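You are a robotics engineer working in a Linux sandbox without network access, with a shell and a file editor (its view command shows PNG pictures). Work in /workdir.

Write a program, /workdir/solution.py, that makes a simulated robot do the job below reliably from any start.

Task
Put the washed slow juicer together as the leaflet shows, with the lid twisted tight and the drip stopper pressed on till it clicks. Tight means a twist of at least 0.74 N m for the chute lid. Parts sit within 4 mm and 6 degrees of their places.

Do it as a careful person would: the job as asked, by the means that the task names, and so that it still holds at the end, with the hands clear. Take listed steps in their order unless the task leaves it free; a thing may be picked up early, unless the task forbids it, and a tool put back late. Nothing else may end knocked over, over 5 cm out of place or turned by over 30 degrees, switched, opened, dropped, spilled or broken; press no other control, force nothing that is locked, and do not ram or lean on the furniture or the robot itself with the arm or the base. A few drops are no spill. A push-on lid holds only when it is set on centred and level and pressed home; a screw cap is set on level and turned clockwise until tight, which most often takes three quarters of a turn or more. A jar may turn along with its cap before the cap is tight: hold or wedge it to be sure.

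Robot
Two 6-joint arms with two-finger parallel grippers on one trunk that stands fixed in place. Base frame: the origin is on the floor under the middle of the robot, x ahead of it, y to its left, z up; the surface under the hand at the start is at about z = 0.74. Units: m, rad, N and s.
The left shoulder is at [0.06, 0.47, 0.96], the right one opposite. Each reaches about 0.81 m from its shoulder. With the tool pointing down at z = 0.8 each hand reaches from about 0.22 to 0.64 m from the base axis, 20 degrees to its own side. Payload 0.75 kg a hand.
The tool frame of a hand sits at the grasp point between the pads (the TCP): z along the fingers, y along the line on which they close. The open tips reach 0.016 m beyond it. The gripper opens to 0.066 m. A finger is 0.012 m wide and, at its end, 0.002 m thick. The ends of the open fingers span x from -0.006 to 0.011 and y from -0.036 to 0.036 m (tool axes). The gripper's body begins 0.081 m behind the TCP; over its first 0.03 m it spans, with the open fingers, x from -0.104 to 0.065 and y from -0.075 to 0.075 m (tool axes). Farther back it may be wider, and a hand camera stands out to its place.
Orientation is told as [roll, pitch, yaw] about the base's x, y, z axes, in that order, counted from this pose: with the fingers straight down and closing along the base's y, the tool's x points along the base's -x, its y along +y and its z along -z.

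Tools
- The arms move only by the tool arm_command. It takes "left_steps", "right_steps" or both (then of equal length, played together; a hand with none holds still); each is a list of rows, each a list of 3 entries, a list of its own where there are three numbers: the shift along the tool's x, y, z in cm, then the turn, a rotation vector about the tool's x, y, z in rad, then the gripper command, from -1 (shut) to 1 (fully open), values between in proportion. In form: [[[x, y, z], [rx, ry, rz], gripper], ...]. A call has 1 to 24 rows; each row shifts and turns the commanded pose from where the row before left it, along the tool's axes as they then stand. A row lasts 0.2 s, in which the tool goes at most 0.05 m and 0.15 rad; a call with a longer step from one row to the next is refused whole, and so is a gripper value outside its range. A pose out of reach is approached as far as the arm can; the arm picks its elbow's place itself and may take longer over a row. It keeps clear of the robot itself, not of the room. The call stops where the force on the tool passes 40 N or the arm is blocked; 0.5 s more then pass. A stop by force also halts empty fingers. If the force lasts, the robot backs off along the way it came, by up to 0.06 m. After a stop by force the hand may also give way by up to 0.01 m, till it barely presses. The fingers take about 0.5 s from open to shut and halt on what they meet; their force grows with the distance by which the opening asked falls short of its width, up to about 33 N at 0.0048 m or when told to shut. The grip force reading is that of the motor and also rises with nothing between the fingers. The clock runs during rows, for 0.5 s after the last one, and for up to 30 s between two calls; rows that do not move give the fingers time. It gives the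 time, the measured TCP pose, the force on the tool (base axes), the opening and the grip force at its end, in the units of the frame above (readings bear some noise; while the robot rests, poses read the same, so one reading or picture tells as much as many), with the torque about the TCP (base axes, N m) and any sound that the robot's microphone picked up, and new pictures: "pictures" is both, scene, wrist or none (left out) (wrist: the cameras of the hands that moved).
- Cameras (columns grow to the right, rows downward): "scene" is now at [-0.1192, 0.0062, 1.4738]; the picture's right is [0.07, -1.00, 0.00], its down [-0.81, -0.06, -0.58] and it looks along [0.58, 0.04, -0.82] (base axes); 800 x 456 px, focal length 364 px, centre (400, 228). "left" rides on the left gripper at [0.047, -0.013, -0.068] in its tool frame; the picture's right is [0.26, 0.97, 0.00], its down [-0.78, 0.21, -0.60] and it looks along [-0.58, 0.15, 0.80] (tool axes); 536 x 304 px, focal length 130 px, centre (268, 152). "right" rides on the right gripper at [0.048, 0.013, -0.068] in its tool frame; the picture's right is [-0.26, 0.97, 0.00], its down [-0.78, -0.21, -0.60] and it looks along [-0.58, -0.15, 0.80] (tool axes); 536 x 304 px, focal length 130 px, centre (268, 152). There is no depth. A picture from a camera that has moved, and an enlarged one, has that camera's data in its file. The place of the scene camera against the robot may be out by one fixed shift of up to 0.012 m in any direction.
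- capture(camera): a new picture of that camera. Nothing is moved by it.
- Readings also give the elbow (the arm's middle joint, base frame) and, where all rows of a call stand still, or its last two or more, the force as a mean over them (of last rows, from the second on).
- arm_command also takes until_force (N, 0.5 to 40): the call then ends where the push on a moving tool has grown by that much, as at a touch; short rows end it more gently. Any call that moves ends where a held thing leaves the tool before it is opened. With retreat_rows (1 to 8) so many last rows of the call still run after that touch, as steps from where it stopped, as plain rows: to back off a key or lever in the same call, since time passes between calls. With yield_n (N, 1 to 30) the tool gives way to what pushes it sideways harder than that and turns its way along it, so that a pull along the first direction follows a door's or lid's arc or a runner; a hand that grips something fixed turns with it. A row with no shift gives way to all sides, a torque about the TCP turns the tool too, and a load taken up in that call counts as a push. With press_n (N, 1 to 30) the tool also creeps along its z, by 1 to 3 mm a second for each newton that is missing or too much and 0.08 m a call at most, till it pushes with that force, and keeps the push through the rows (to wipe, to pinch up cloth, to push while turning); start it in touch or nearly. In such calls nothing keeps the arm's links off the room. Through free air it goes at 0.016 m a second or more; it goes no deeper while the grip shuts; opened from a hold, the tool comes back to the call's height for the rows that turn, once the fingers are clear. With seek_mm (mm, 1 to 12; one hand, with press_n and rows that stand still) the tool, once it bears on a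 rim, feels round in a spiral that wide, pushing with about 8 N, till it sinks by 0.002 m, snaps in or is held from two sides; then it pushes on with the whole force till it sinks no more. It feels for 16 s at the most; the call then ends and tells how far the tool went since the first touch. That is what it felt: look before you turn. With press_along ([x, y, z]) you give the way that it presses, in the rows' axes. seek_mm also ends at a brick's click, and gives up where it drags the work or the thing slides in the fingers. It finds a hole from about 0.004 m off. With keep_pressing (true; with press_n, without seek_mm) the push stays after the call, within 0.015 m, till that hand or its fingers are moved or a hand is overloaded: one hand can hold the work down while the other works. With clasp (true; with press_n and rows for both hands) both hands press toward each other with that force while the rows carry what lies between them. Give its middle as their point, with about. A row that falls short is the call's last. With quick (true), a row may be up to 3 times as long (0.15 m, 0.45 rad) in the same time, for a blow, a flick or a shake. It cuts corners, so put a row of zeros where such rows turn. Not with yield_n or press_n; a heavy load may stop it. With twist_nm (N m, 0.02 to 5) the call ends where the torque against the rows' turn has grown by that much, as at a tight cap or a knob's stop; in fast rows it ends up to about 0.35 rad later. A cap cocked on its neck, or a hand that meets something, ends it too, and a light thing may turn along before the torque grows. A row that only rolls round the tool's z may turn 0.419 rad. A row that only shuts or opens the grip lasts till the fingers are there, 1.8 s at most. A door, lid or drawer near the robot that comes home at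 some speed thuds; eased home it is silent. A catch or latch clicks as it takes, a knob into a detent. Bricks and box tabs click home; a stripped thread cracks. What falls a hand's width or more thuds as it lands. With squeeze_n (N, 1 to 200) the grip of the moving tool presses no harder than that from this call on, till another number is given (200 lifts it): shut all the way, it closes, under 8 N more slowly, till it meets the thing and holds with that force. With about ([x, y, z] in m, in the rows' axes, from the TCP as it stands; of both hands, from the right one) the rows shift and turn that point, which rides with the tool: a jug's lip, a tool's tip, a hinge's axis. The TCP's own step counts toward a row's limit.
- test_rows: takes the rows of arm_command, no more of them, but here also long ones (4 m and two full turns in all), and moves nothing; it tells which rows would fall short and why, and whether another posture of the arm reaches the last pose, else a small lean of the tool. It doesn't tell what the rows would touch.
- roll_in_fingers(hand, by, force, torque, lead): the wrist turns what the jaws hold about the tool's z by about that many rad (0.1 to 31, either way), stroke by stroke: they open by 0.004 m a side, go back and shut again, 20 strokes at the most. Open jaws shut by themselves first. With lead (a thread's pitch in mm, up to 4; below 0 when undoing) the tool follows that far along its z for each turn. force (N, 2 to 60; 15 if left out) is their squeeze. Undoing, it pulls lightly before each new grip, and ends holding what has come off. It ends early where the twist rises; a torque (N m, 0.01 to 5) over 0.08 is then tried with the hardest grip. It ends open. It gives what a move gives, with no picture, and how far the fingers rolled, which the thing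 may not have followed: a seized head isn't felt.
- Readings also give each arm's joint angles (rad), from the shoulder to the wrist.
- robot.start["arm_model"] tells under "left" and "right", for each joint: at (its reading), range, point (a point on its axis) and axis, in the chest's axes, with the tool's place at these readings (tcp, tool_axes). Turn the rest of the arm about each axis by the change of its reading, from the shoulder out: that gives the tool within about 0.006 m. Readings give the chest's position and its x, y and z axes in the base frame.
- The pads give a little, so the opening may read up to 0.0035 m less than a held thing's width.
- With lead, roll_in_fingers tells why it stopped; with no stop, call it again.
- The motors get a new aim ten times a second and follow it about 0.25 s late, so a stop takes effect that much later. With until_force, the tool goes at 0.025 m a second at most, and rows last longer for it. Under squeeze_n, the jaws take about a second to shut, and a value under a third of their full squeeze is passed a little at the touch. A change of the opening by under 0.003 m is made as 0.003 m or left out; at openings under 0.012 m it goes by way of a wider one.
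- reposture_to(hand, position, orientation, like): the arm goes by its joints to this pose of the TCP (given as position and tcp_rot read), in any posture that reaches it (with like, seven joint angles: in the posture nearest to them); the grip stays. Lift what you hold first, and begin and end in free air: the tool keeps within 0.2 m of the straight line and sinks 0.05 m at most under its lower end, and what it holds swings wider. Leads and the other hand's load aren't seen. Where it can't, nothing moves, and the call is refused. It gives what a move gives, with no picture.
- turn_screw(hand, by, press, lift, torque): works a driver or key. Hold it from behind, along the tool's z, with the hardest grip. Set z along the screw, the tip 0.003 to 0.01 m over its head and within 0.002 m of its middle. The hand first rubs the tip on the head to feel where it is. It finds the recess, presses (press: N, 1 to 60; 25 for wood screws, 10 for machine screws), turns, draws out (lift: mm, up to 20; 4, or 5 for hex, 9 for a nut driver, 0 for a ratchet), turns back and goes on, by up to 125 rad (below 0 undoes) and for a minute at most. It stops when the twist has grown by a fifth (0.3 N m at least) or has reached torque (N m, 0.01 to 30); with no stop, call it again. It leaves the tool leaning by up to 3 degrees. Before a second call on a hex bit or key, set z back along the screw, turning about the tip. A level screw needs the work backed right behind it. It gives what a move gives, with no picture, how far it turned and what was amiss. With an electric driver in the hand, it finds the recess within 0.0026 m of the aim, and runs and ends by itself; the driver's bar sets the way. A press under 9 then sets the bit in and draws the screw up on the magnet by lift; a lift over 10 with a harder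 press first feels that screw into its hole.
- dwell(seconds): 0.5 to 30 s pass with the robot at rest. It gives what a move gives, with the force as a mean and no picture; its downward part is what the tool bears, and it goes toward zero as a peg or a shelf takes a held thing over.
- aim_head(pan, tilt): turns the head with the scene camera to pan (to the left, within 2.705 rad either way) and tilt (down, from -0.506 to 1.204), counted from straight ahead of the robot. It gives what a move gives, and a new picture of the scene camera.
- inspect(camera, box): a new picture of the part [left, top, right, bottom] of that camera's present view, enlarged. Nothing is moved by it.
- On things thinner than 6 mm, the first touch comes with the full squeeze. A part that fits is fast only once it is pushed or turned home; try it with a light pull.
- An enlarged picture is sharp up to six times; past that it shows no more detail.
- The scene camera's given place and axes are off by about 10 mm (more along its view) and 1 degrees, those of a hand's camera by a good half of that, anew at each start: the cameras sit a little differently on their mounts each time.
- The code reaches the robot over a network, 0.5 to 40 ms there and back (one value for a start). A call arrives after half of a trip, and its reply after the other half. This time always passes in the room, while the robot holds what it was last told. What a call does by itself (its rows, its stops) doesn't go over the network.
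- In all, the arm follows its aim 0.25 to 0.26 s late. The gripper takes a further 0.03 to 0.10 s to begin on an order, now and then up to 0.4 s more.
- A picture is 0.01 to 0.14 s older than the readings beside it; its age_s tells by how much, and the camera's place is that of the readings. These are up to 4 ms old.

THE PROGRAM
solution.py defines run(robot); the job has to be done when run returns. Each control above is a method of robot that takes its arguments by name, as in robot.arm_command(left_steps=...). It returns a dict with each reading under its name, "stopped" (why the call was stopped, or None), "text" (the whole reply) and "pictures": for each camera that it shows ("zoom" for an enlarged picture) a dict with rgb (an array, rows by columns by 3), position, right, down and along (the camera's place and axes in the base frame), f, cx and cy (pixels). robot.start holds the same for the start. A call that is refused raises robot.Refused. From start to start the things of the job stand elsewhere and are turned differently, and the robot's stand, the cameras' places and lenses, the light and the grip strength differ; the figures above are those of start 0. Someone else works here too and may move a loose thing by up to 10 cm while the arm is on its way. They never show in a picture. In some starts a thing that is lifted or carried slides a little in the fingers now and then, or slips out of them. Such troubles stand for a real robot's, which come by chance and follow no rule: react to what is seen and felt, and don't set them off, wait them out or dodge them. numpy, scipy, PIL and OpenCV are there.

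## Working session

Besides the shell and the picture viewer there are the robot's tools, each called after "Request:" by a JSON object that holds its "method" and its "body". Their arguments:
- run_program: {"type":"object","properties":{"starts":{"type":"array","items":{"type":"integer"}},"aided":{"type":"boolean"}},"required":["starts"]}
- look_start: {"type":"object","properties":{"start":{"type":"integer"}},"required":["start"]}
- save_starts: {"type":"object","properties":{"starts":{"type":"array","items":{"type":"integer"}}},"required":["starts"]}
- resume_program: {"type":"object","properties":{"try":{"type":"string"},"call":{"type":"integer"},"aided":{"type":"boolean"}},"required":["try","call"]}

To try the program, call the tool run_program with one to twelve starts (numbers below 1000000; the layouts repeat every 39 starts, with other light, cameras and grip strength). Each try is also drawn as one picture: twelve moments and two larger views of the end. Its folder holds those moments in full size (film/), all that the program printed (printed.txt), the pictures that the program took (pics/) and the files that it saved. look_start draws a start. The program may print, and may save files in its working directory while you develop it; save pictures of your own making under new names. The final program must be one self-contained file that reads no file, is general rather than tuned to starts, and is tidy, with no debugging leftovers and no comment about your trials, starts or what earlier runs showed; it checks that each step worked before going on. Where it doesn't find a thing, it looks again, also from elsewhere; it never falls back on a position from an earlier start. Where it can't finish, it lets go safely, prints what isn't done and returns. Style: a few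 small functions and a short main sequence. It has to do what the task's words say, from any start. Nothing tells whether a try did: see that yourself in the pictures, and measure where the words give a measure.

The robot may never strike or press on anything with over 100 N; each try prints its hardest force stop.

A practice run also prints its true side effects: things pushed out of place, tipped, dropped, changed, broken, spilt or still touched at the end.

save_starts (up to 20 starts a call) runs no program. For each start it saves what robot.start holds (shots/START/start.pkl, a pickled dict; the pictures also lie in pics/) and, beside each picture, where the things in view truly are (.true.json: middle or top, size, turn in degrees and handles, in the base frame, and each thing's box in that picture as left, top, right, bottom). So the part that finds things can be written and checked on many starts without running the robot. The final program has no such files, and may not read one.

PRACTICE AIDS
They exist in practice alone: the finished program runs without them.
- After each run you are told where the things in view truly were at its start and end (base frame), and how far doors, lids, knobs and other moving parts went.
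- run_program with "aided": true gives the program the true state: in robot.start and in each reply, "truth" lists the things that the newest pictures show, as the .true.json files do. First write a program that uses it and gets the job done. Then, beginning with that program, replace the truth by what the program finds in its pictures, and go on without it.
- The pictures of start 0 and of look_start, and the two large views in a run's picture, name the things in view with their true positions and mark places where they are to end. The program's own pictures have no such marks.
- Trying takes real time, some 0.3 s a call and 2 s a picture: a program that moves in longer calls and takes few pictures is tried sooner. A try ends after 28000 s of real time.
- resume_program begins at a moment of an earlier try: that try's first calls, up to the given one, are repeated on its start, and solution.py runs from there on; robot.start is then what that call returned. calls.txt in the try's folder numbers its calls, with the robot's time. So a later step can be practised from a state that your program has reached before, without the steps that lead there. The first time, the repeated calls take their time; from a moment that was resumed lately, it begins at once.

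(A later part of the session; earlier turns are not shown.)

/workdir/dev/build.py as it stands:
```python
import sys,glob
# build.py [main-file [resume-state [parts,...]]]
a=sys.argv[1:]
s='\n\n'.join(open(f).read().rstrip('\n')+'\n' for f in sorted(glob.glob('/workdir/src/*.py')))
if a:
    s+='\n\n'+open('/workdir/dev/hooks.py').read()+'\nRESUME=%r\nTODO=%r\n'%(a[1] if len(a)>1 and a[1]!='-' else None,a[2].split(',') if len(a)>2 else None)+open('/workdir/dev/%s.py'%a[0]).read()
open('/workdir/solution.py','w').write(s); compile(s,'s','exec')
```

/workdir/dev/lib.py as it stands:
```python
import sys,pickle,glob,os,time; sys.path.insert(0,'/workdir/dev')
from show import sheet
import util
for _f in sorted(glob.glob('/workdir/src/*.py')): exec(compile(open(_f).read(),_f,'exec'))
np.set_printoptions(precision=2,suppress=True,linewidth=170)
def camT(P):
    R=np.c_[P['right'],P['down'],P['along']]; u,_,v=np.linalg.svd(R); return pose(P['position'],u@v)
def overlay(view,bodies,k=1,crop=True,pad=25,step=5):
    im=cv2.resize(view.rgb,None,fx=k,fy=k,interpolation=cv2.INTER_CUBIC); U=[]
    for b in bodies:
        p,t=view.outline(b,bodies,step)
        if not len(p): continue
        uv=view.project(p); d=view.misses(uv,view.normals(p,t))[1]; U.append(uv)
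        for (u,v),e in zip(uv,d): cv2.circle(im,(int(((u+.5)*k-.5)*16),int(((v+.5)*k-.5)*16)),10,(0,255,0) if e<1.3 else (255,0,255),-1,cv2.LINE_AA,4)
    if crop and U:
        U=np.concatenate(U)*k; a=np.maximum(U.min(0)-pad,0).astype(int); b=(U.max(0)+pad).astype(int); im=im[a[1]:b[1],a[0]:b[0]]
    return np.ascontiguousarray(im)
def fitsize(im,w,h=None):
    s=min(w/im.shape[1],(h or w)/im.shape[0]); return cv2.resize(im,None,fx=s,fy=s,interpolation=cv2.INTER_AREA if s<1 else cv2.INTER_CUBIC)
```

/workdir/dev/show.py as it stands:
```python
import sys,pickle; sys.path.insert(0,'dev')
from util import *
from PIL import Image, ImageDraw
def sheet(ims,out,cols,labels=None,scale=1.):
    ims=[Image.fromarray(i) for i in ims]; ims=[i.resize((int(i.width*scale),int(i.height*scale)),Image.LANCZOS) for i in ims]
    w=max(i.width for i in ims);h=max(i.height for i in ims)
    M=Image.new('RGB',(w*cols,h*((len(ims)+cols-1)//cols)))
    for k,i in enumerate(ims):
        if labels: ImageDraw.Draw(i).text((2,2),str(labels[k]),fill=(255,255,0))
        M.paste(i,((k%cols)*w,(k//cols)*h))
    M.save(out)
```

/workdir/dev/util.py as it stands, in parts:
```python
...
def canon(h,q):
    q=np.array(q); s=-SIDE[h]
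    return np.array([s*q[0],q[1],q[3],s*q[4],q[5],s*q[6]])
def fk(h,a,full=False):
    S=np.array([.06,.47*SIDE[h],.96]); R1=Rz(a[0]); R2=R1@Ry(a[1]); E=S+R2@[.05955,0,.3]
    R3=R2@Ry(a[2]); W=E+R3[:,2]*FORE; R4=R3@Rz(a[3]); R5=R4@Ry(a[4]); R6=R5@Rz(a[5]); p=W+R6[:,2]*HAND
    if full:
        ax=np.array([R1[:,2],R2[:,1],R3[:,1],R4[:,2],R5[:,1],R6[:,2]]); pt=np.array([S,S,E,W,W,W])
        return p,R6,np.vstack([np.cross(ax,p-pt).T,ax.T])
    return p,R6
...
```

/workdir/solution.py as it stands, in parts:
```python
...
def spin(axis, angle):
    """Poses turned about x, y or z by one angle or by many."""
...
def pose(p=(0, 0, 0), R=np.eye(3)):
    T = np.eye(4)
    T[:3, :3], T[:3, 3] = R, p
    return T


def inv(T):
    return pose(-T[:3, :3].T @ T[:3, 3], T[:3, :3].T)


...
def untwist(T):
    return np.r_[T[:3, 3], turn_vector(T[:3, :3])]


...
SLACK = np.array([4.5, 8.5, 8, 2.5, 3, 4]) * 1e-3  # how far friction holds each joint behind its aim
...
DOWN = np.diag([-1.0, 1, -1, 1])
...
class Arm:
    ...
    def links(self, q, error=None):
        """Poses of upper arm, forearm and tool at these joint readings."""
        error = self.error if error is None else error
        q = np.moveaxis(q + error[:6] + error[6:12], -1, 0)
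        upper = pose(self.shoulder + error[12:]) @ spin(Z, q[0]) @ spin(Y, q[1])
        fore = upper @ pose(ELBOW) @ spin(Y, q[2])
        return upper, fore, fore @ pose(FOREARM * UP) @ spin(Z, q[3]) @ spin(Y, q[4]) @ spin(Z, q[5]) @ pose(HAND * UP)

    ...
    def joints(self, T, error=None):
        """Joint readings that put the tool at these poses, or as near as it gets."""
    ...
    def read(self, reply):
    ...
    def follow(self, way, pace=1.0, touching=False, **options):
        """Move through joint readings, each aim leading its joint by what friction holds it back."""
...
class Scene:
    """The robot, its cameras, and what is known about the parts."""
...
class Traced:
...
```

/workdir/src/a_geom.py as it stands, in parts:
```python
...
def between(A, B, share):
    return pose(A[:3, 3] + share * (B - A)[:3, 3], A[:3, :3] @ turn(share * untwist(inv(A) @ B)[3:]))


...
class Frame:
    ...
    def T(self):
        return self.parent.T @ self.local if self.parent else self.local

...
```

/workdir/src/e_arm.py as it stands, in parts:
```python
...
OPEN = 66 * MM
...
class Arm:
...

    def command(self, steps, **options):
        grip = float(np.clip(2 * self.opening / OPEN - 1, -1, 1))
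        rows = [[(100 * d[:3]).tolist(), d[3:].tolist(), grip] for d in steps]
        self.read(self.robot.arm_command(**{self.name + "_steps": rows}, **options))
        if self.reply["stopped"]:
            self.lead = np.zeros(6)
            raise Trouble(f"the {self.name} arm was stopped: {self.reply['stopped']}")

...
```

```bash
cd /workdir; cut -c1-190 runs/007_start0/log.txt | head -90
```

```text
17 9s base [460.7  -4.8] z0.0 t0.0 y-78 | true [466.   7.] z[  0. 182.] t0 y-78.0
17 9s drum [490.  239.3] z0.0 t0.0 y-90 | true [489. 238.] z[ 0. 80.] t0 y-90.0
17 9s pot [ 419.  -272.5] z-0.0 t0.0 y-81 | true [ 418. -272.] z[ 0. 85.] t0 y-81.0
17 9s beaker [ 324.2 -361.6] z-0.0 t0.0 y-112 | true [ 324. -361.] z[ 0. 85.] t0 y-112.0
17 9s sieve [ 294.4 -214.8] z0.0 t0.0 y96 | true [ 295. -214.] z[ 0. 26.] t0 y96.0
17 9s seal [267.3 167.8] z0.0 t0.0 y-39 | true [268. 168.] z[ 0. 10.] t0 y-39.0
17 9s stopper [231.   98.7] z-0.0 t0.0 y-14 | true [232.  99.] z[ 0. 18.] t0 y-14.0
17 9s cage [453.6 416.7] z0.0 t0.0 y-9 | true [455. 417.] z[ 0. 66.] t0 y-9.0
17 9s basket [314.3 440.1] z0.0 t0.0 y-11 | true [315. 440.] z[ 0. 68.] t0 y-11.0
17 9s auger [ 591.  -358.6] z-0.0 t0.0 y65 | true [ 591. -358.] z[ 0. 76.] t0 y65.0
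17 9s lid [ 578.5 -224.8] z-0.0 t0.0 y-93 | true [ 579. -225.] z[ 0. 75.] t0 y-93.0
17 9s hopper [ 454.2 -444.9] z-0.0 t0.0 y-109 | true [ 454. -445.] z[ 0. 46.] t0 y-109.0
17 9s pusher [285.5  16.5] z0.0 t0.0 y72 | true [286.  17.] z[ 0. 92.] t0 y72.0
19 24s   fit f:0.98 f:0.97 | hand [-6.2  3.3  0.4  0.3  0.  -0.6] 0.1s
19 24s   fit f:0.98 f:0.97 | hand [-0.1  0.1  0.   0.1  0.  -0. ] 0.1s
21 24s   fit base:0.65 drum:0.70 cage:0.88 bask:0.88 push:0.93 f:0.99 | hand [ 0.  -0.7  0.3 -0.2  0.   0.4] 0.6s
24 31s   fit f:0.99 f:0.94 | hand [ 6.4 -2.7  1.1 -0.1  0.3 -0.3] 0.1s
24 31s   fit f:0.99 f:0.94 | hand [-0.1 -0.  -0.  -0.   0.1  0. ] 0.1s
26 31s   fit base:0.73 pot:0.82 beak:0.81 siev:0.81 stop:0.45 auge:0.40 lid:0.88 hopp:0.84 push:0.89 f:0.94 | hand [-1.   3.9 -0.6  1.  -2.2 -3.8] 0.5s
27 36s STATE beaker
27 36s PLAN beaker right lean 28 flip 0 pinch 0 cost 2.2 drop 0 0.3s
29 42s   glide r calls 1 miss [ 0.1 -0.7 -0.4] 0.5deg F [ 5.5 -2.1 -2.4] w66.0
31 42s   fit pot:0.65 beak:0.79 siev:0.84 hopp:0.95 f:0.98 f:1.00 | hand [-0.4 -1.1 -1.4 -0.  -0.1  0.2] beaker [-0.1 -0.1  0.2 -0.   0.  -0. ] 0.7s
31 42s       beaker [ 324.1 -361.5] z0.2 t0.0 y-112 | true [ 324. -361.] z[ 0. 85.] t0 y-112.0
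32 44s   glide r calls 1 miss [ 0.8 -1.5  0.8] 0.4deg F [1.1 1.2 3.6] w66.0
33 46s   glide r calls 1 miss [-0.2  1.9  0.6] 0.2deg F [ 1.  -0.4  3.4] w66.0
35 46s   fit pot:0.91 beak:0.76 siev:0.66 f:0.98 f:0.90 | hand [ 0.2 -0.  -0.4 -0.   0.   0. ] beaker [-0.  -0.1  0.  -0.   0.  -0. ] 0.5s
35 46s       beaker [ 324.1 -361.5] z0.2 t0.0 y-112 | true [ 324. -361.] z[ 0. 85.] t0 y-112.0
36 48s   glide r calls 1 miss [-2.2  0.3 -2. ] 0.6deg F [-0.9 -1.  -6.5] w66.0
41 52s   glide r calls 5 miss [0.1 1.2 0.8] 0.3deg F [ 5.5 -0.4 -5.2] w66.0
43 54s   glide r calls 1 miss [-0.6 -1.2 -0.2] 0.5deg F [-0.4 -1.3 -5.9] w55.4
45 54s   fit pot:0.91 beak:0.73 siev:0.82 hopp:0.35 f:0.98 f:0.85 | hand [ 0.8 -0.8  0.3 -0.   0.  -0.1] beaker [ 0.4 -1.2  0.1  0.  -0.1 -0. ] 0.7s
45 54s       beaker [ 324.1 -360.8] z39.8 t0.1 y-111 | true [ 324. -360.] z[ 40. 126.] t0 y-112.0
52 76s   glide r calls 5 miss [-0.8 -1.2 -1. ] 0.4deg F [1.6 1.2 2.5] w55.4
54 76s   fit base:0.74 beak:0.71 push:0.89 | hand [-3.8 -2.2  1.4  0.5  0.  -0.1] beaker [ 0.3  0.1 -0.1  0.1 -0.1 -0. ] 0.7s
54 76s       beaker [393.9  61.6] z43.6 t0.4 y174 | true [394.  62.] z[ 42. 127.] t0 y174.0
56 78s   glide r calls 2 miss [ 0.1  0.3 -0. ] 0.1deg F [ 8.9 15.3 -3.1] w55.4
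58 78s   fit base:0.72 beak:0.72 push:0.93 | hand [-0.1 -0.1  0.1 -0.1  0.1 -0.1] beaker [-0.1  0.1  0.1  0.1  0.1  0. ] 0.8s
58 78s       beaker [389.2  61.8] z42.3 t0.1 y174 | true [390.  62.] z[ 41. 126.] t0 y174.0
63 84s   glide r calls 5 miss [ 0.4 -0.1  0.9] 0.2deg F [-5.4 -9.1 -0.8] w55.4
65 84s   fit base:0.78 beak:0.68 push:0.96 | hand [-0.1  0.1  0.1 -0.  -0.2 -0.2] beaker [ 0.1 -0.1 -0.2 -0.1 -0.2  0. ] 0.9s
65 84s       beaker [389.   62.3] z22.0 t0.1 y174 | true [390.  63.] z[ 21. 106.] t0 y174.0
66 87s   glide r calls 1 miss [-1.1 -0.9 -4.2] 0.5deg F [0.1 0.7 2.8] w55.4
68 87s   fit base:0.79 beak:0.74 push:0.93 | hand [ 0.3 -0.2  0.1 -0.  -0.1 -0.2] beaker [-0.   0.1 -0.1 -0.  -0.1 -0. ] 0.6s
68 87s       beaker [390.2  63. ] z16.0 t0.4 y175 | true [391.  63.] z[ 15. 100.] t1 y174.0
70 91s   glide r calls 1 miss [-1.   3.1  6.7] 0.8deg F [ 7.8 15.6 -3.1] w65.7
71 92s   glide r calls 1 miss [ 0.9 -0.5 -0.9] 0.3deg F [ 7.5 15.1 -2.3] w65.7
73 92s   fit base:0.80 beak:0.86 push:0.91 | hand [ 0.3  0.1  0.4  0.  -0.1  0.1] beaker [ 0.1  0.7 -3.6  0.4 -0.2  0. ] 0.8s
73 92s       beaker [390.2  62.6] z12.4 t0.1 y175 | true [391.  63.] z[12. 97.] t0 y172.0
73 92s DONE beaker [1.1 0.2 0.1]
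73 92s STATE pot
73 92s PLAN pot right lean 10 flip 0 pinch 0 cost 0.3 drop 0 0.2s
75 98s   glide r calls 1 miss [-0.7 -0.2 -0.5] 0.4deg F [-5.9 -3.1  0.5] w65.7
77 98s   fit pot:0.96 lid:1.00 hopp:0.25 f:0.98 f:0.60 | hand [-0.8 -0.9 -0.4 -0.1 -0.1 -0.1] pot [-0.1 -0.1  0.2  0.  -0.   0. ] 0.5s
77 98s       pot [ 418.9 -272.5] z0.2 t0.0 y-81 | true [ 418. -272.] z[ 0. 85.] t0 y-81.0
78 100s   glide r calls 1 miss [-0.4  2.3  1.7] 0.2deg F [ 7.3  2.3 -2.2] w65.7
79 102s   glide r calls 1 miss [ 0.8 -0.  -0.8] 0.4deg F [ 1.  -1.8  2.8] w65.7
81 102s   fit pot:0.95 lid:0.95 f:0.93 f:0.20 | hand [-0.  -0.2  0.2  0.  -0.   0. ] pot [-0.1 -0.1  0.1  0.  -0.   0. ] 0.5s
81 102s       pot [ 418.8 -272.3] z0.3 t0.0 y-81 | true [ 418. -272.] z[ 0. 85.] t0 y-81.0
82 104s   glide r calls 1 miss [-0.8 -1.6 -0.7] 0.4deg F [-6.3 -2.1  1.2] w65.7
85 106s   glide r calls 3 miss [0.3 0.3 0.5] 0.5deg F [-1.   0.1 -3.8] w65.7
87 109s   glide r calls 1 miss [1.4 1.4 1.8] 0.4deg F [ 0.5  0.7 -5.5] w55.1
89 109s   fit pot:0.96 lid:0.89 hopp:0.95 f:0.93 | hand [-0.   0.  -0.2  0.1 -0.1  0.2] pot [0.5 1.  0.1 0.2 0.1 0. ] 0.5s
89 109s       pot [ 418.4 -274.2] z38.8 t0.2 y-81 | true [ 418. -274.] z[ 38. 123.] t0 y-81.0
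95 116s   glide r calls 5 miss [0.2 0.1 0.2] 0.2deg F [-0.8 -1.4 -4.2] w55.1
97 116s   fit base:0.84 pot:0.96 beak:0.79 push:0.05 f:0.86 | hand [ 0.4  0.8 -1.3  0.1  0.  -0.2] pot [ 0.  -0.2  0.  -0.1 -0.  -0. ] 1.0s
97 116s       pot [416.2 -75.2] z43.2 t0.3 y-54 | true [417. -75.] z[ 41. 126.] t0 y-53.0
101 121s   glide r calls 4 miss [-0.  -0.2 -0. ] 0.2deg F [ 4.8  3.6 -1.2] w55.1
103 121s   fit base:0.83 pot:0.97 beak:0.79 f:0.84 | hand [-0.2  0.2 -0.1  0.1 -0.  -0.1] pot [-0.   0.1  0.   0.   0.   0. ] 1.0s
103 121s       pot [417.6 -74.4] z23.4 t0.2 y-54 | true [419. -74.] z[ 21. 106.] t0 y-54.0
104 124s   glide r calls 1 miss [ 0.9 -1.1 -2.2] 0.4deg F [0.8 1.6 6.8] w55.1
106 124s   fit base:0.85 pot:0.94 beak:0.82 f:0.90 | hand [ 0.1 -0.1 -0.2 -0.   0.1 -0. ] pot [-0.  -0.1 -0.  -0.1  0.   0. ] 1.0s
106 124s       pot [416.6 -73.8] z14.6 t0.3 y-54 | true [418. -74.] z[12. 97.] t0 y-54.0
108 129s   glide r calls 1 miss [1.  1.3 5.8] 0.9deg F [ 6.5  7.3 -3.9] w66.0
109 130s   glide r calls 1 miss [-1.8 -2.4 -4.4] 0.9deg F [ 3.2  4.5 -3.1] w66.0
111 130s   fit base:0.84 pot:0.94 beak:0.80 f:0.96 | hand [-0.3 -0.1  0.9  0.1 -0.2  0.2] pot [ 0.5  0.3 -1.3 -0.2 -0.3  0. ] 0.8s
111 130s       pot [417.2 -73.8] z13.2 t0.2 y-54 | true [418. -73.] z[12. 97.] t0 y-53.0
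111 130s DONE pot [1.  1.  0.2]
111 130s STATE sieve
111 130s PLAN sieve right lean 22 flip 0 pinch 0 cost 4.8 drop 0 1.0s
113 137s   glide r calls 1 miss [-1.5 -0.3 -1. ] 0.2deg F [-5.4 -3.6  1.1] w66.0
115 137s   fit siev:0.97 f:0.98 f:1.00 | hand [-0.  -0.3 -0.7 -0.3  0.2  0.1] sieve [ 0.  0.  0. -0.  0.  0.] 0.5s
115 137s       sieve [ 294.4 -214.7] z0.0 t0.0 y96 | true [ 295. -214.] z[ 0. 26.] t0 y96.0
116 139s   glide r calls 1 miss [1.3 0.6 1.1] 0.3deg F [2.  0.5 0.3] w66.0
117 140s   glide r calls 1 miss [-1.4 -1.2 -1.5] 0.4deg F [-3.5 -3.9  3.3] w66.0
119 140s   fit siev:0.97 f:0.97 f:1.00 | hand [ 0.7 -0.1 -0.4  0.3  0.   0.1] sieve [ 0.  0.  0. -0.  0.  0.] 0.5s
119 140s       sieve [ 294.4 -214.7] z0.1 t0.0 y96 | true [ 295. -214.] z[ 0. 26.] t0 y96.0
120 142s   glide r calls 1 miss [ 0.9 -1.5  0.5] 0.6deg F [-4.4 -0.9  3. ] w66.0
125 146s   glide r calls 5 miss [-1.1 -0.8 -1. ] 0.4deg F [-3.5 -3.8  2.2] w66.0
127 149s   glide r calls 1 miss [0.6 0.6 0.6] 0.3deg F [ 0.6  0.3 -6.3] w56.8
```

```bash
cd /workdir; ls -l --time-style=full-iso runs/007_start0/{solution.py,state_beaker.pkl,state_drum.pkl,log.txt,film.png} | cut -c24-; sed -n '91,$p' runs/007_start0/log.txt | cut -c1-170
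cat > dev/main_fric.py <<'E'
def run(robot):
    global TR
    TR=robot=Traced(robot); sc=Scene(robot); rng=np.random.default_rng(1); D=[]
    for p,az,lean in (((0.42,0.25,0.95),-0.5,0.4),((0.47,0.12,0.98),-0.7,0.5)):
        for a in sc.arms: a.follow([a.joints(pose((p[0],p[1]*a.side,p[2]))@spin(Z,az*a.side)@spin(Y,-lean)@DOWN)])
        cmd=[a.q+a.lead for a in sc.arms]; home=[c.copy() for c in cmd]
        def go(paths,tag,still):
            k={}
            for i,a in enumerate(sc.arms):
                aims=a.links(np.array([cmd[i],*paths[i]]+[paths[i][-1]]*still))[2]; cmd[i]=paths[i][-1]
                k[a.name+'_steps']=[[(100*d[:3]).tolist(),d[3:].tolist(),1] for d in (untwist(inv(A)@B) for A,B in zip(aims,aims[1:]))]
            r=robot.arm_command(**k)
            for i,a in enumerate(sc.arms):
                a.read(r); D.append((p,i,tag,still,cmd[i].copy(),a.q.copy(),np.r_[r[a.name+'_contact_force'],r[a.name+'_moment']]))
        for k in range(36):
            n=(1,4)[k%2]
            go([np.linspace(c,h+rng.uniform(-2.2,2.2,6)*SLACK,n+1)[1:] for c,h in zip(cmd,home)],'step%d'%n,0)
            if k%3==0: go([[c] for c in cmd],'wait',1)
        for k in range(10):
            t=[h+rng.uniform(-2,2,6)*SLACK for h in home]
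            go([[x+SLACK*m for m in (2,2,-1.6,-1.6,1.3,1.3,-1.1,-1.1,.9,.9,-.7,-.7,.5,.5,0)] for x in t],'dither',0)
    pickle.dump(D,open('fric.pkl','wb'))
E
python3 dev/build.py main_fric
```

```text
t 1476347 1970-01-01 00:00:00.000000000 +0000 runs/007_start0/film.png
t    9713 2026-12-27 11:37:56.222015479 +0000 runs/007_start0/log.txt
t   54890 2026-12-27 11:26:51.907823818 +0000 runs/007_start0/solution.py
t 2082139 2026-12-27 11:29:09.555447653 +0000 runs/007_start0/state_beaker.pkl
t 2082139 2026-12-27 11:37:52.200416286 +0000 runs/007_start0/state_drum.pkl
129 149s   fit pot:0.00 siev:0.95 f:0.98 f:1.00 | hand [ 0.4 -0.2 -0.1  0.1  0.1 -0. ] sieve [ 0.9 -2.3  0.1  0.1 -0.  -0. ] 0.4s
129 149s       sieve [ 296.3 -214.5] z39.5 t0.1 y96 | true [ 297. -214.] z[40. 66.] t0 y96.0
132 156s   glide r calls 2 miss [ 0.  -0.1 -0.5] 0.2deg F [ 6.4  9.5 -2.9] w56.8
134 156s   fit base:0.70 pot:0.96 beak:0.81 siev:0.93 f:0.75 | hand [ 0.4  0.1  0.6  0.2 -0.1 -0.1] sieve [-0.2 -0.  -0.2 -0.   0.  -0. ] 1.0s
134 156s       sieve [389.9  62.7] z117.6 t0.3 y30 | true [390.  63.] z[118. 144.] t0 y31.0
139 162s   glide r calls 5 miss [-0.1 -1.1 -0.9] 0.3deg F [ 5.9 12.9 -1.2] w56.8
141 162s   fit base:0.69 beak:0.82 siev:0.92 pot:0.98 f:0.75 | hand [-0.1 -0.3 -0.5  0.1  0.1 -0.1] sieve [-0.  0.  0.  0.  0.  0.] 0.9s
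141 162s       sieve [390.3  63.4] z103.4 t0.2 y30 | true [392.  64.] z[102. 129.] t1 y31.0
142 165s   glide r calls 1 miss [-0.8  0.6 -5.5] 0.6deg F [-2.1 -2.5  4.8] w56.8
144 165s   fit base:0.74 beak:0.65 siev:0.94 pot:0.92 f:0.05 | hand [ 0.3 -0.1 -0.4  0.  -0.2 -0. ] sieve [-0.1  0.   0.   0.   0.1  0. ] 1.2s
144 165s       sieve [390.7  61.9] z88.7 t0.7 y30 | true [392.  62.] z[ 87. 114.] t1 y31.0
146 170s   glide r calls 1 miss [-0.9  4.1 11.2] 1.4deg F [ 8.6 13.2 -2.7] w66.0
147 171s   glide r calls 1 miss [ 1.  -1.1  0.6] 0.1deg F [ 8.2 12.9 -1. ] w66.0
149 171s   fit base:0.78 pot:0.97 beak:0.33 siev:0.98 f:0.95 | hand [-0.1  0.1  1.  -0.   0.   0. ] sieve [-3.4 -0.3 -5.6 -0.3  0.4 -0. ] 1.1s
149 171s       sieve [388.1  60. ] z83.0 t0.2 y30 | true [389.  60.] z[ 83. 109.] t0 y33.0
149 171s DONE sieve [3.3 0.  0.2]
149 171s STATE drum
149 171s PLAN drum None 3.7s
149 171s TROUBLE no grasp takes the drum to its place
```

Request:
{"method": "run_program", "body": {"starts": [2,3]}}

```text
start 2: the program ran to its end; ended at 177 s after 120 calls; force stops 0; side effects: none; picture: runs/008_start2/film.png
truly, at the start (base frame, m): juicer motor base middle [0.47, 0.018, 0.831], turned -97.0 degrees; juice beaker middle [0.383, -0.162, 0.782], turned -110.0 degrees; pulp pot middle [0.388, -0.298, 0.782], turned -92.0 degrees; froth sieve middle [0.295, -0.279, 0.753], turned -80.0 degrees; juicer drum middle [0.598, 0.247, 0.78], turned -95.0 degrees; shaft seal middle [0.307, -0.067, 0.745], turned -125.0 degrees; wiper cage middle [0.517, 0.422, 0.773], turned 111.0 degrees; strainer basket middle [0.345, 0.397, 0.774], turned 112.0 degrees; juicer auger middle [0.663, -0.264, 0.778], turned -80.0 degrees; fruit hopper middle [0.521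, -0.442, 0.763], turned 8.0 degrees; fruit pusher middle [0.282, -0.371, 0.786], turned 114.0 degrees; drip stopper middle [0.345, 0.172, 0.749], turned -106.0 degrees; chute lid middle [0.527, -0.237, 0.777], turned -92.0 degrees
truly, at the end (base frame, m): juicer motor base middle [0.47, 0.018, 0.831], turned -97.0 degrees; juice beaker middle [0.383, -0.162, 0.782], turned -110.0 degrees; pulp pot middle [0.388, -0.298, 0.782], turned -92.0 degrees; froth sieve middle [0.295, -0.279, 0.753], turned -80.0 degrees; juicer drum middle [0.598, 0.247, 0.78], turned -95.0 degrees; shaft seal middle [0.307, -0.067, 0.745], turned -125.0 degrees; wiper cage middle [0.517, 0.422, 0.773], turned 111.0 degrees; strainer basket middle [0.345, 0.397, 0.774], turned 112.0 degrees; juicer auger middle [0.663, -0.264, 0.778], turned -80.0 degrees; fruit hopper middle [0.521, -0.442, 0.763], turned 8.0 degrees; fruit pusher middle [0.282, -0.371, 0.786], turned 114.0 degrees; drip stopper middle [0.345, 0.172, 0.749], turned -106.0 degrees; chute lid middle [0.527, -0.237, 0.777], turned -92.0 degrees; leaflet middle [0.818, 0.358, 0.873], turned -93.0 degrees

start 3: the program ran to its end; ended at 180 s after 120 calls; force stops 0; side effects: none; picture: runs/008_start3/film.png
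truly, at the start (base frame, m): juicer motor base middle [0.467, 0.038, 0.831], turned -94.0 degrees; juice beaker middle [0.657, -0.285, 0.782], turned -21.0 degrees; pulp pot middle [0.358, -0.167, 0.782], turned 154.0 degrees; froth sieve middle [0.269, -0.011, 0.753], turned 176.0 degrees; juicer drum middle [0.457, 0.302, 0.78], turned -88.0 degrees; shaft seal middle [0.293, 0.335, 0.745], turned 17.0 degrees; wiper cage middle [0.454, 0.467, 0.773], turned -78.0 degrees; strainer basket middle [0.281, 0.492, 0.774], turned 142.0 degrees; juicer auger middle [0.495, -0.305, 0.778], turned -90.0 degrees; fruit hopper middle [0.377, -0.332, 0.763], turned 17.0 degrees; fruit pusher middle [0.246, -0.325, 0.786], turned -42.0 degrees; drip stopper middle [0.226, 0.318, 0.749], turned -163.0 degrees; chute lid middle [0.49, -0.16, 0.777], turned -90.0 degrees
truly, at the end (base frame, m): juicer motor base middle [0.467, 0.038, 0.831], turned -94.0 degrees; juice beaker middle [0.657, -0.285, 0.782], turned -21.0 degrees; pulp pot middle [0.358, -0.167, 0.782], turned 154.0 degrees; froth sieve middle [0.269, -0.011, 0.753], turned 176.0 degrees; juicer drum middle [0.457, 0.302, 0.78], turned -88.0 degrees; shaft seal middle [0.293, 0.335, 0.745], turned 17.0 degrees; wiper cage middle [0.454, 0.467, 0.773], turned -78.0 degrees; strainer basket middle [0.281, 0.492, 0.774], turned 142.0 degrees; juicer auger middle [0.495, -0.305, 0.778], turned -90.0 degrees; fruit hopper middle [0.377, -0.332, 0.763], turned 17.0 degrees; fruit pusher middle [0.246, -0.325, 0.786], turned -42.0 degrees; drip stopper middle [0.226, 0.318, 0.749], turned -163.0 degrees; chute lid middle [0.49, -0.16, 0.777], turned -90.0 degrees; leaflet middle [0.737, 0.347, 0.873], turned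 -86.0 degrees; lid middle [0.835, -0.215, 0.847], turned -95.0 degrees; tea tin middle [0.835, -0.215, 0.796], turned -95.0 degrees
```

```bash
cd /workdir; ls -l --time-style=full-iso runs/008_start2/{solution.py,fric.pkl} runs/007_start0/fit*.jpg | awk '{print $7,$9}' | cut -c1-8,19- | sed 's/runs.00._start..//' | tr '\n' ' '; cat > dev/an4.py <<'E'
from lib import *
np.set_printoptions(precision=1,suppress=True,linewidth=200)
for st in (2,3):
  D=pickle.load(open(f'/workdir/runs/008_start{st}/fric.pkl','rb'))
  for p in sorted({d[0] for d in D}):
    for i in (0,1):
        E=[d for d in D if d[0]==p and d[1]==i]; c=np.array([d[4] for d in E])*1e3; q=np.array([d[5] for d in E])*1e3; tag=np.array([d[2] for d in E])
        dq=np.diff(q,axis=0); dc=np.diff(c,axis=0); lag=(c-q)[1:]; tag=tag[1:]
        out=[]
        for j in range(6):
            up=(dq[:,j]>1.5)&(tag!='dither'); dn=(dq[:,j]<-1.5)&(tag!='dither')
            out.append('%5.1f(%.1f)b%5.1f'%((lag[up,j].mean()-lag[dn,j].mean())/2,np.sqrt((lag[up,j].var()+lag[dn,j].var())/2),(lag[up,j].mean()+lag[dn,j].mean())/2))
        print(st,p[0],i,' '.join(out),'| dither sd',lag[tag=='dither'].std(0),'wait',np.abs(dq[tag=='wait']).mean(0))
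E
cd dev; python3 an4.py
```

```text
11:28:27 fit019.jpg 11:28:34 fit021.jpg 11:28:54 fit024.jpg 11:29:00 fit026.jpg 11:29:31 fit031.jpg 11:29:44 fit035.jpg 11:30:14 fit045.jpg 11:31:31 fit054.jpg 11:31:45 fit058.jpg 11:32:11 fit065.jpg 11:32:25 fit068.jpg 11:32:46 fit073.jpg 11:33:06 fit077.jpg 11:33:18 fit081.jpg 11:33:44 fit089.jpg 11:34:14 fit097.jpg 11:34:38 fit103.jpg 11:34:53 fit106.jpg 11:35:16 fit111.jpg 11:35:35 fit115.jpg 11:35:47 fit119.jpg 11:36:15 fit129.jpg 11:36:47 fit134.jpg 11:37:10 fit141.jpg 11:37:27 fit144.jpg 11:37:52 fit149.jpg 11:48:21 fric.pkl 11:42:00 solution.py 2 0.42 0   5.4(2.1)b -2.2   9.4(2.3)b  3.6   4.8(3.8)b -1.8  -1.1(3.2)b  0.7  -0.3(2.6)b  1.0   0.9(4.9)b -1.2 | dither sd [1.7 1.6 2.4 2.6 2.2 3.5] wait [0.6 0.6 0.9 1.5 1.3 1. ]
2 0.42 1   3.2(3.3)b  2.1   8.3(2.6)b  2.9   7.9(4.1)b -5.8  -1.8(3.4)b  0.3  -0.8(2.8)b  2.7  -0.6(5.1)b  0.1 | dither sd [2.4 2.2 2.1 3.2 3.5 4.2] wait [0.5 0.3 0.5 0.9 0.9 1.2]
2 0.47 0   5.0(2.0)b  2.0   9.1(6.3)b-14.0   5.3(4.7)b 12.9  -1.6(3.4)b -2.6  -1.0(3.4)b -5.8   0.3(5.1)b -2.2 | dither sd [1.2 2.1 2.7 2.8 2.2 3.3] wait [0.4 0.4 0.7 0.7 0.8 0.8]
2 0.47 1   3.9(3.4)b -4.2  10.6(1.9)b  1.5   6.4(5.4)b -1.7  -1.3(3.3)b  5.8  -0.5(3.9)b  1.5  -0.6(5.4)b -3.9 | dither sd [1.2 3.1 2.6 1.6 3.5 2.8] wait [0.3 0.4 1.  0.4 0.9 0.6]
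3 0.42 0   4.0(2.0)b -1.5   9.5(1.7)b  0.9   5.3(3.7)b -3.9  -1.0(3.3)b  2.9  -0.7(4.8)b  7.8   1.1(4.2)b -9.3 | dither sd [1.4 1.  1.7 3.8 2.6 1.7] wait [0.7 0.9 0.9 1.2 2.2 1.4]
3 0.42 1   3.5(3.0)b -0.7  10.1(1.5)b  3.9   6.8(3.1)b -6.2  -1.1(3.6)b  2.9  -0.9(3.1)b  5.4  -0.9(4.0)b -5.6 | dither sd [1.  1.7 1.7 3.2 2.6 3.7] wait [0.4 0.4 0.5 0.9 0.6 0.9]
3 0.47 0   4.1(2.1)b -3.2  12.1(3.3)b -3.8   4.0(4.5)b  0.2  -1.0(3.2)b  4.0  -1.4(3.8)b -0.8  -0.1(4.4)b -4.4 | dither sd [0.9 2.2 1.4 2.3 1.8 3.5] wait [0.3 0.5 0.6 0.9 0.9 0.8]
3 0.47 1   6.7(1.4)b -2.5  11.3(3.6)b -6.0   5.2(5.6)b  2.0  -1.2(2.6)b  4.8  -1.4(3.8)b  4.1   0.8(3.7)b -7.3 | dither sd [1.2 2.1 2.5 2.4 4.  1.8] wait [0.4 0.4 1.1 1.  1.  0.7]
```

```bash
cd /workdir; cat > dev/an4.py <<'E'
from lib import *
import re
np.set_printoptions(precision=1,suppress=True,linewidth=200)
D=pickle.load(open(f'/workdir/runs/008_start3/fric.pkl','rb'))
raw=open('/workdir/runs/008_start3/raw.txt').read()
Q=np.array([eval(x) for x in re.findall(r'left_joint angles: (.*)',raw)])
E=[d for d in D if d[1]==0][:58]; Q=np.array([util.canon('left',q) for q in Q[2:60]])*1e3
c=np.array([d[4] for d in E])*1e3; q=np.array([d[5] for d in E])*1e3; W=np.array([d[6] for d in E])
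print('pose vs joints sd',(q-Q).std(0),(q-Q).mean(0))
m=c.mean(0)
tau=np.array([util.fk('left',x/1e3,True)[2].T@w for x,w in zip(q,W)])
for j in range(6):
    A=np.c_[tau[:,j],np.ones(len(q))]; x=np.linalg.lstsq(A,(c-Q)[:,j],rcond=None)[0]; print(j,'lag per Nm',x,'res sd %.1f'%((c-Q)[:,j]-A@x).std(),'tau sd %.2f'%tau[:,j].std())
for k in range(22): print(E[k][2][:5].ljust(5),c[k]-m,Q[k]-m,np.round(tau[k],2)*10)
E
cd dev; python3 an4.py
```

```text
pose vs joints sd [0.7 0.7 0.9 1.3 1.  1.7] [ 0.1 -0.3  0.4  0.  -0.8 -0.8]
0 lag per Nm [-7.3 -1.1] res sd 3.0 tau sd 0.35
1 lag per Nm [-6.2  3.6] res sd 6.2 tau sd 0.66
2 lag per Nm [-3.7 -3.2] res sd 3.2 tau sd 1.31
3 lag per Nm [-7.   2.8] res sd 3.1 tau sd 0.14
4 lag per Nm [-0.2  5.4] res sd 4.1 tau sd 0.72
5 lag per Nm [-37.2 -10.5] res sd 3.5 tau sd 0.06
step1 [ -0.3  16.5 -10.3   5.   -1.8  -1.8] [-2.9  6.5 -2.2  0.  -5.1  2.3] [-3.3  4.8 18.  -1.4 10.6 -0.4]
wait  [ -0.3  16.5 -10.3   5.   -1.8  -1.8] [-2.9  6.5 -2.2  0.  -5.1  4.3] [-3.1  1.  15.  -2.6  9.7 -1.2]
step4 [-3.9 10.4 -4.7 -0.4 -4.2 -2.1] [-2.9  6.5 -2.2  2.  -5.1  4.3] [ 4.3  4.6 11.1  1.7  4.8  0.6]
step1 [ 8.6  8.   3.6 -2.4 -3.8  7.8] [  4.1   6.5   0.8  -1.  -12.1  13.3] [ -2.5  -3.6 -16.   -0.7  -7.4  -0.4]
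step4 [-9.6  0.7  0.7 -4.8  2.5  5.8] [-4.9  6.5  2.8 -7.  -2.1 13.3] [  0.5   2.3 -10.2  -0.8  -6.1  -0.6]
wait  [-9.6  0.7  0.7 -4.8  2.5  5.8] [-4.9  6.5  2.8 -5.  -3.1 13.3] [ 4.4  5.4 -8.   1.1 -6.2 -0.1]
step1 [-7.5 11.6  8.6  3.2 -3.4  4.9] [-5.9  6.5  4.8  0.  -8.1 11.3] [  4.   -7.7 -11.4  -0.3  -4.   -1.4]
step4 [ -5.  -18.8   7.3   2.5   5.1  -4.3] [ -4.9 -10.5   6.8   2.   -3.1   8.3] [  1.2   9.  -10.2   0.4  -9.6   0.1]
step1 [ 7.3 -3.3  5.3 -5.2  2.9  6.9] [  2.1 -10.5   6.8  -5.   -3.1   9.3] [-2.2 -5.5 -2.2 -0.8  1.2 -0.4]
wait  [ 7.3 -3.3  5.3 -5.2  2.9  6.9] [  2.1 -10.5   6.8  -5.   -3.1   9.3] [-2.3 -5.8 -4.2 -1.2  0.2 -0.6]
step4 [  6.  -16.7  13.6  -3.6  -1.   -3.7] [  2.1 -10.5   7.8  -1.   -3.1   6.3] [ -0.1   1.  -14.6   0.3  -8.8   0.4]
step1 [-8.3  4.6 -2.   2.5  2.7 -1.6] [-0.9 -5.5  7.8 -1.  -3.1  6.3] [ 6.5  8.9 28.9  0.7 14.6 -1. ]
step4 [  9.3 -10.   -6.4  -4.6  -2.6   4.2] [ 6.1 -3.5  0.8 -7.  -5.1 11.3] [-5.  14.1 15.4 -2.2  4.  -0.7]
wait  [  9.3 -10.   -6.4  -4.6  -2.6   4.2] [ 6.1 -3.5  0.8 -7.  -5.1 11.3] [-2.2 13.7 14.  -1.   3.3 -0.4]
step1 [ 1.2 12.3 10.2 -1.4 -0.  -2.8] [ 6.1  1.5  6.8 -7.  -5.1 11.3] [  3.5 -14.1 -15.    1.4  -4.3   0.2]
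step4 [ 8.8  9.9 12.4  2.9  1.9  6.9] [ 6.1  1.5  9.8 -3.  -0.1 13.3] [-3.7 -6.   0.3 -2.4  1.2 -0.8]
step1 [-0.4 10.3 -5.   3.   1.  -6.6] [ 6.1  1.5  6.8  2.  -3.1  8.3] [-0.2  5.1 19.1  0.6 10.5  0.7]
wait  [-0.4 10.3 -5.   3.   1.  -6.6] [ 6.1  1.5  4.8  0.  -3.1  8.3] [-0.2  2.6 17.7  0.8  9.5  0.9]
step4 [-6.7 -4.4 -7.3  3.8 -0.8  7.9] [ -0.9   1.5  -2.2   0.  -10.1  16.3] [  5.7   3.4 -13.8   2.   -8.4   0.4]
step1 [-6.4 17.9 11.3 -1.5  2.5 -2.5] [-2.9  8.5  2.8  2.  -0.1  9.3] [  3.5 -11.1 -11.3   2.6  -4.2   1.1]
step4 [ 4.4 -2.5 -8.1  4.5 -5.7 -3.9] [ 2.1  6.5  0.8 -3.  -8.1  9.3] [-7.6 20.2 14.9 -2.6  2.6 -0.4]
wait  [ 4.4 -2.5 -8.1  4.5 -5.7 -3.9] [ 2.1  6.5  0.8 -3.  -8.1  9.3] [-2.7 16.4 11.9 -0.8  2.  -0.1]
```

```bash
cd /workdir; cat > dev/an4.py <<'E'
from lib import *
import re
np.set_printoptions(precision=1,suppress=True,linewidth=200)
for st in (2,3):
 D=pickle.load(open(f'/workdir/runs/008_start{st}/fric.pkl','rb'))
 for i in (0,1):
  out=[]
  for j in range(6):
    best=None
    for b in np.arange(0,14,.5):
      for g in (0,.15,.3,.5,.7,1):
        R=[]
        for p in sorted({d[0] for d in D}):
            E=[d for d in D if d[0]==p and d[1]==i and d[2]!='dither']; c=np.array([d[4][j] for d in E])*1e3; q=np.array([d[5][j] for d in E])*1e3
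            bias=np.mean((c-q)[:8])
            for k in range(1,len(E)):
                pred=np.clip(q[k-1],c[k]-bias-b,c[k]-bias+b); r=q[k]-pred
                if E[k][2]!='wait' and k>4: R.append(r)
                if pred!=q[k-1] or abs(r)>1.5: bias-=g*r
        s=np.std(R)
        if best is None or s<best[0]: best=(s,b,g)
    out.append('sd%.1f b%.1f g%.2f'%best)
  print(st,i,' | '.join(out))
E=[d for d in D if d[1]==0][:58]; c=np.array([d[4] for d in E])*1e3; q=np.array([d[5] for d in E])*1e3
for j in (3,4,5): print(np.round((c-q)[:,j]).astype(int))
E
cd dev; python3 an4.py
```

```text
2 0 sd1.2 b5.5 g0.30 | sd1.7 b11.5 g0.15 | sd2.5 b7.0 g0.15 | sd3.4 b1.5 g0.00 | sd3.5 b1.5 g0.15 | sd4.4 b3.5 g0.00
2 1 sd1.7 b4.5 g0.30 | sd1.8 b10.5 g0.30 | sd2.8 b8.0 g1.00 | sd3.4 b1.5 g0.00 | sd3.6 b1.0 g0.15 | sd3.8 b4.5 g0.30
3 0 sd1.2 b5.0 g0.15 | sd1.7 b12.0 g0.15 | sd2.7 b7.0 g0.15 | sd3.2 b1.5 g0.00 | sd3.9 b1.5 g0.15 | sd3.1 b4.0 g0.15
3 1 sd1.2 b6.0 g0.50 | sd1.3 b12.0 g0.15 | sd2.5 b8.0 g0.30 | sd3.4 b1.5 g0.15 | sd3.5 b1.0 g0.00 | sd4.0 b2.5 g0.15
[ 5  5 -3  0  3  1  3  2  0  0 -4  5  3  3  5  6  1  2  3 -2  7  7  1  3  3 -1  7 10  6  8  4 -2  4  6 12  5 -2 -3  2  5  3  5  3  4  0  0  0  2  1 -1  6  8  4 -3  5  4  4 -4]
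[ 5  5  2  8  4  9  5 10  7  7  1  7  3  2  6  2  3  4 10  2  4  3  7  6  4  4  2  6  9  7  5  8 11  2 10  9  0  0  7 14 15 12  8 14 19 22 10  6  6  2  4  6  3  7  3  5 -1  0]
[ -3  -4  -4  -3  -8  -9  -8 -12  -3  -3  -8  -8  -8  -9 -14  -5 -15 -14  -9 -12 -11 -12  -6  -8  -3   1  -9 -20 -15 -17  -9 -13  -7 -10 -19 -12 -11 -10  -5 -11  -7 -10 -10 -16  -5  -6 -12  -5  -8
 -10 -11 -13 -10  -8  -9 -11 -12  -9]
```

```bash
cd /workdir
python3 - <<'E'
s=open('src/e_arm.py').read()
a=s.index("    def command("); b=s.index("    def relax")
s=s[:a]+'''    def command(self, aims, **options):
        """Send the rows that lead from each aim (joint readings) to the next."""
        grip = float(np.clip(2 * self.opening / OPEN - 1, -1, 1))
        poses, rows = self.links(np.array(aims), np.zeros(15))[2], []
        for A, B in zip(poses, poses[1:]):
            count = 1 + int((np.linalg.norm(untwist(inv(A) @ B).reshape(2, 3), axis=1) / [0.049, 0.148]).max())
            for k in range(count):
                step = untwist(inv(between(A, B, k / count)) @ between(A, B, (k + 1) / count)).round(7)
                rows.append([(100 * step[:3]).tolist(), step[3:].tolist(), grip])
        for first in range(0, len(rows), 24):
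            self.read(self.robot.arm_command(**{self.name + "_steps": rows[first:first + 24]}, **options))
            if self.reply["stopped"]:
                self.lead = np.zeros(6)
                raise Stopped(f"the {self.name} arm was stopped: {self.reply['stopped']}")
        self.lead = aims[-1] - self.q

'''+s[b:]
s=s.replace("/ [0.036, 0.115]","/ [0.042, 0.13]")
open('src/e_arm.py','w').write(s)
E
python3 dev/build.py main_aided - drum,seal,stopper,cage,basket,auger,lid,twist,hopper,pusher; export OMP_NUM_THREADS=1 OPENBLAS_NUM_THREADS=1; python3 dev/fake.py 4; tail -1 /tmp/fake/log.txt; wc -l src/*
```

```text
pusher no grasp takes the pusher to its place
4 time 441 calls 571 ['571 441s TROUBLE no grasp takes the pusher to its place']
571 441s STATE end {'arm_command': '328:0s', 'aim_head': '1:0s', 'inspectscene': '127:0s', 'inspectleft': '81:0s', 'inspectright': '34:0s'} cpu 33 mem 108224
   19 src/_head.py
   96 src/a_geom.py
  125 src/b_shape.py
  163 src/c_vision.py
   61 src/d_parts.py
  174 src/e_arm.py
  214 src/f_plan.py
  105 src/g_eyes.py
  164 src/h_work.py
 1121 total
```

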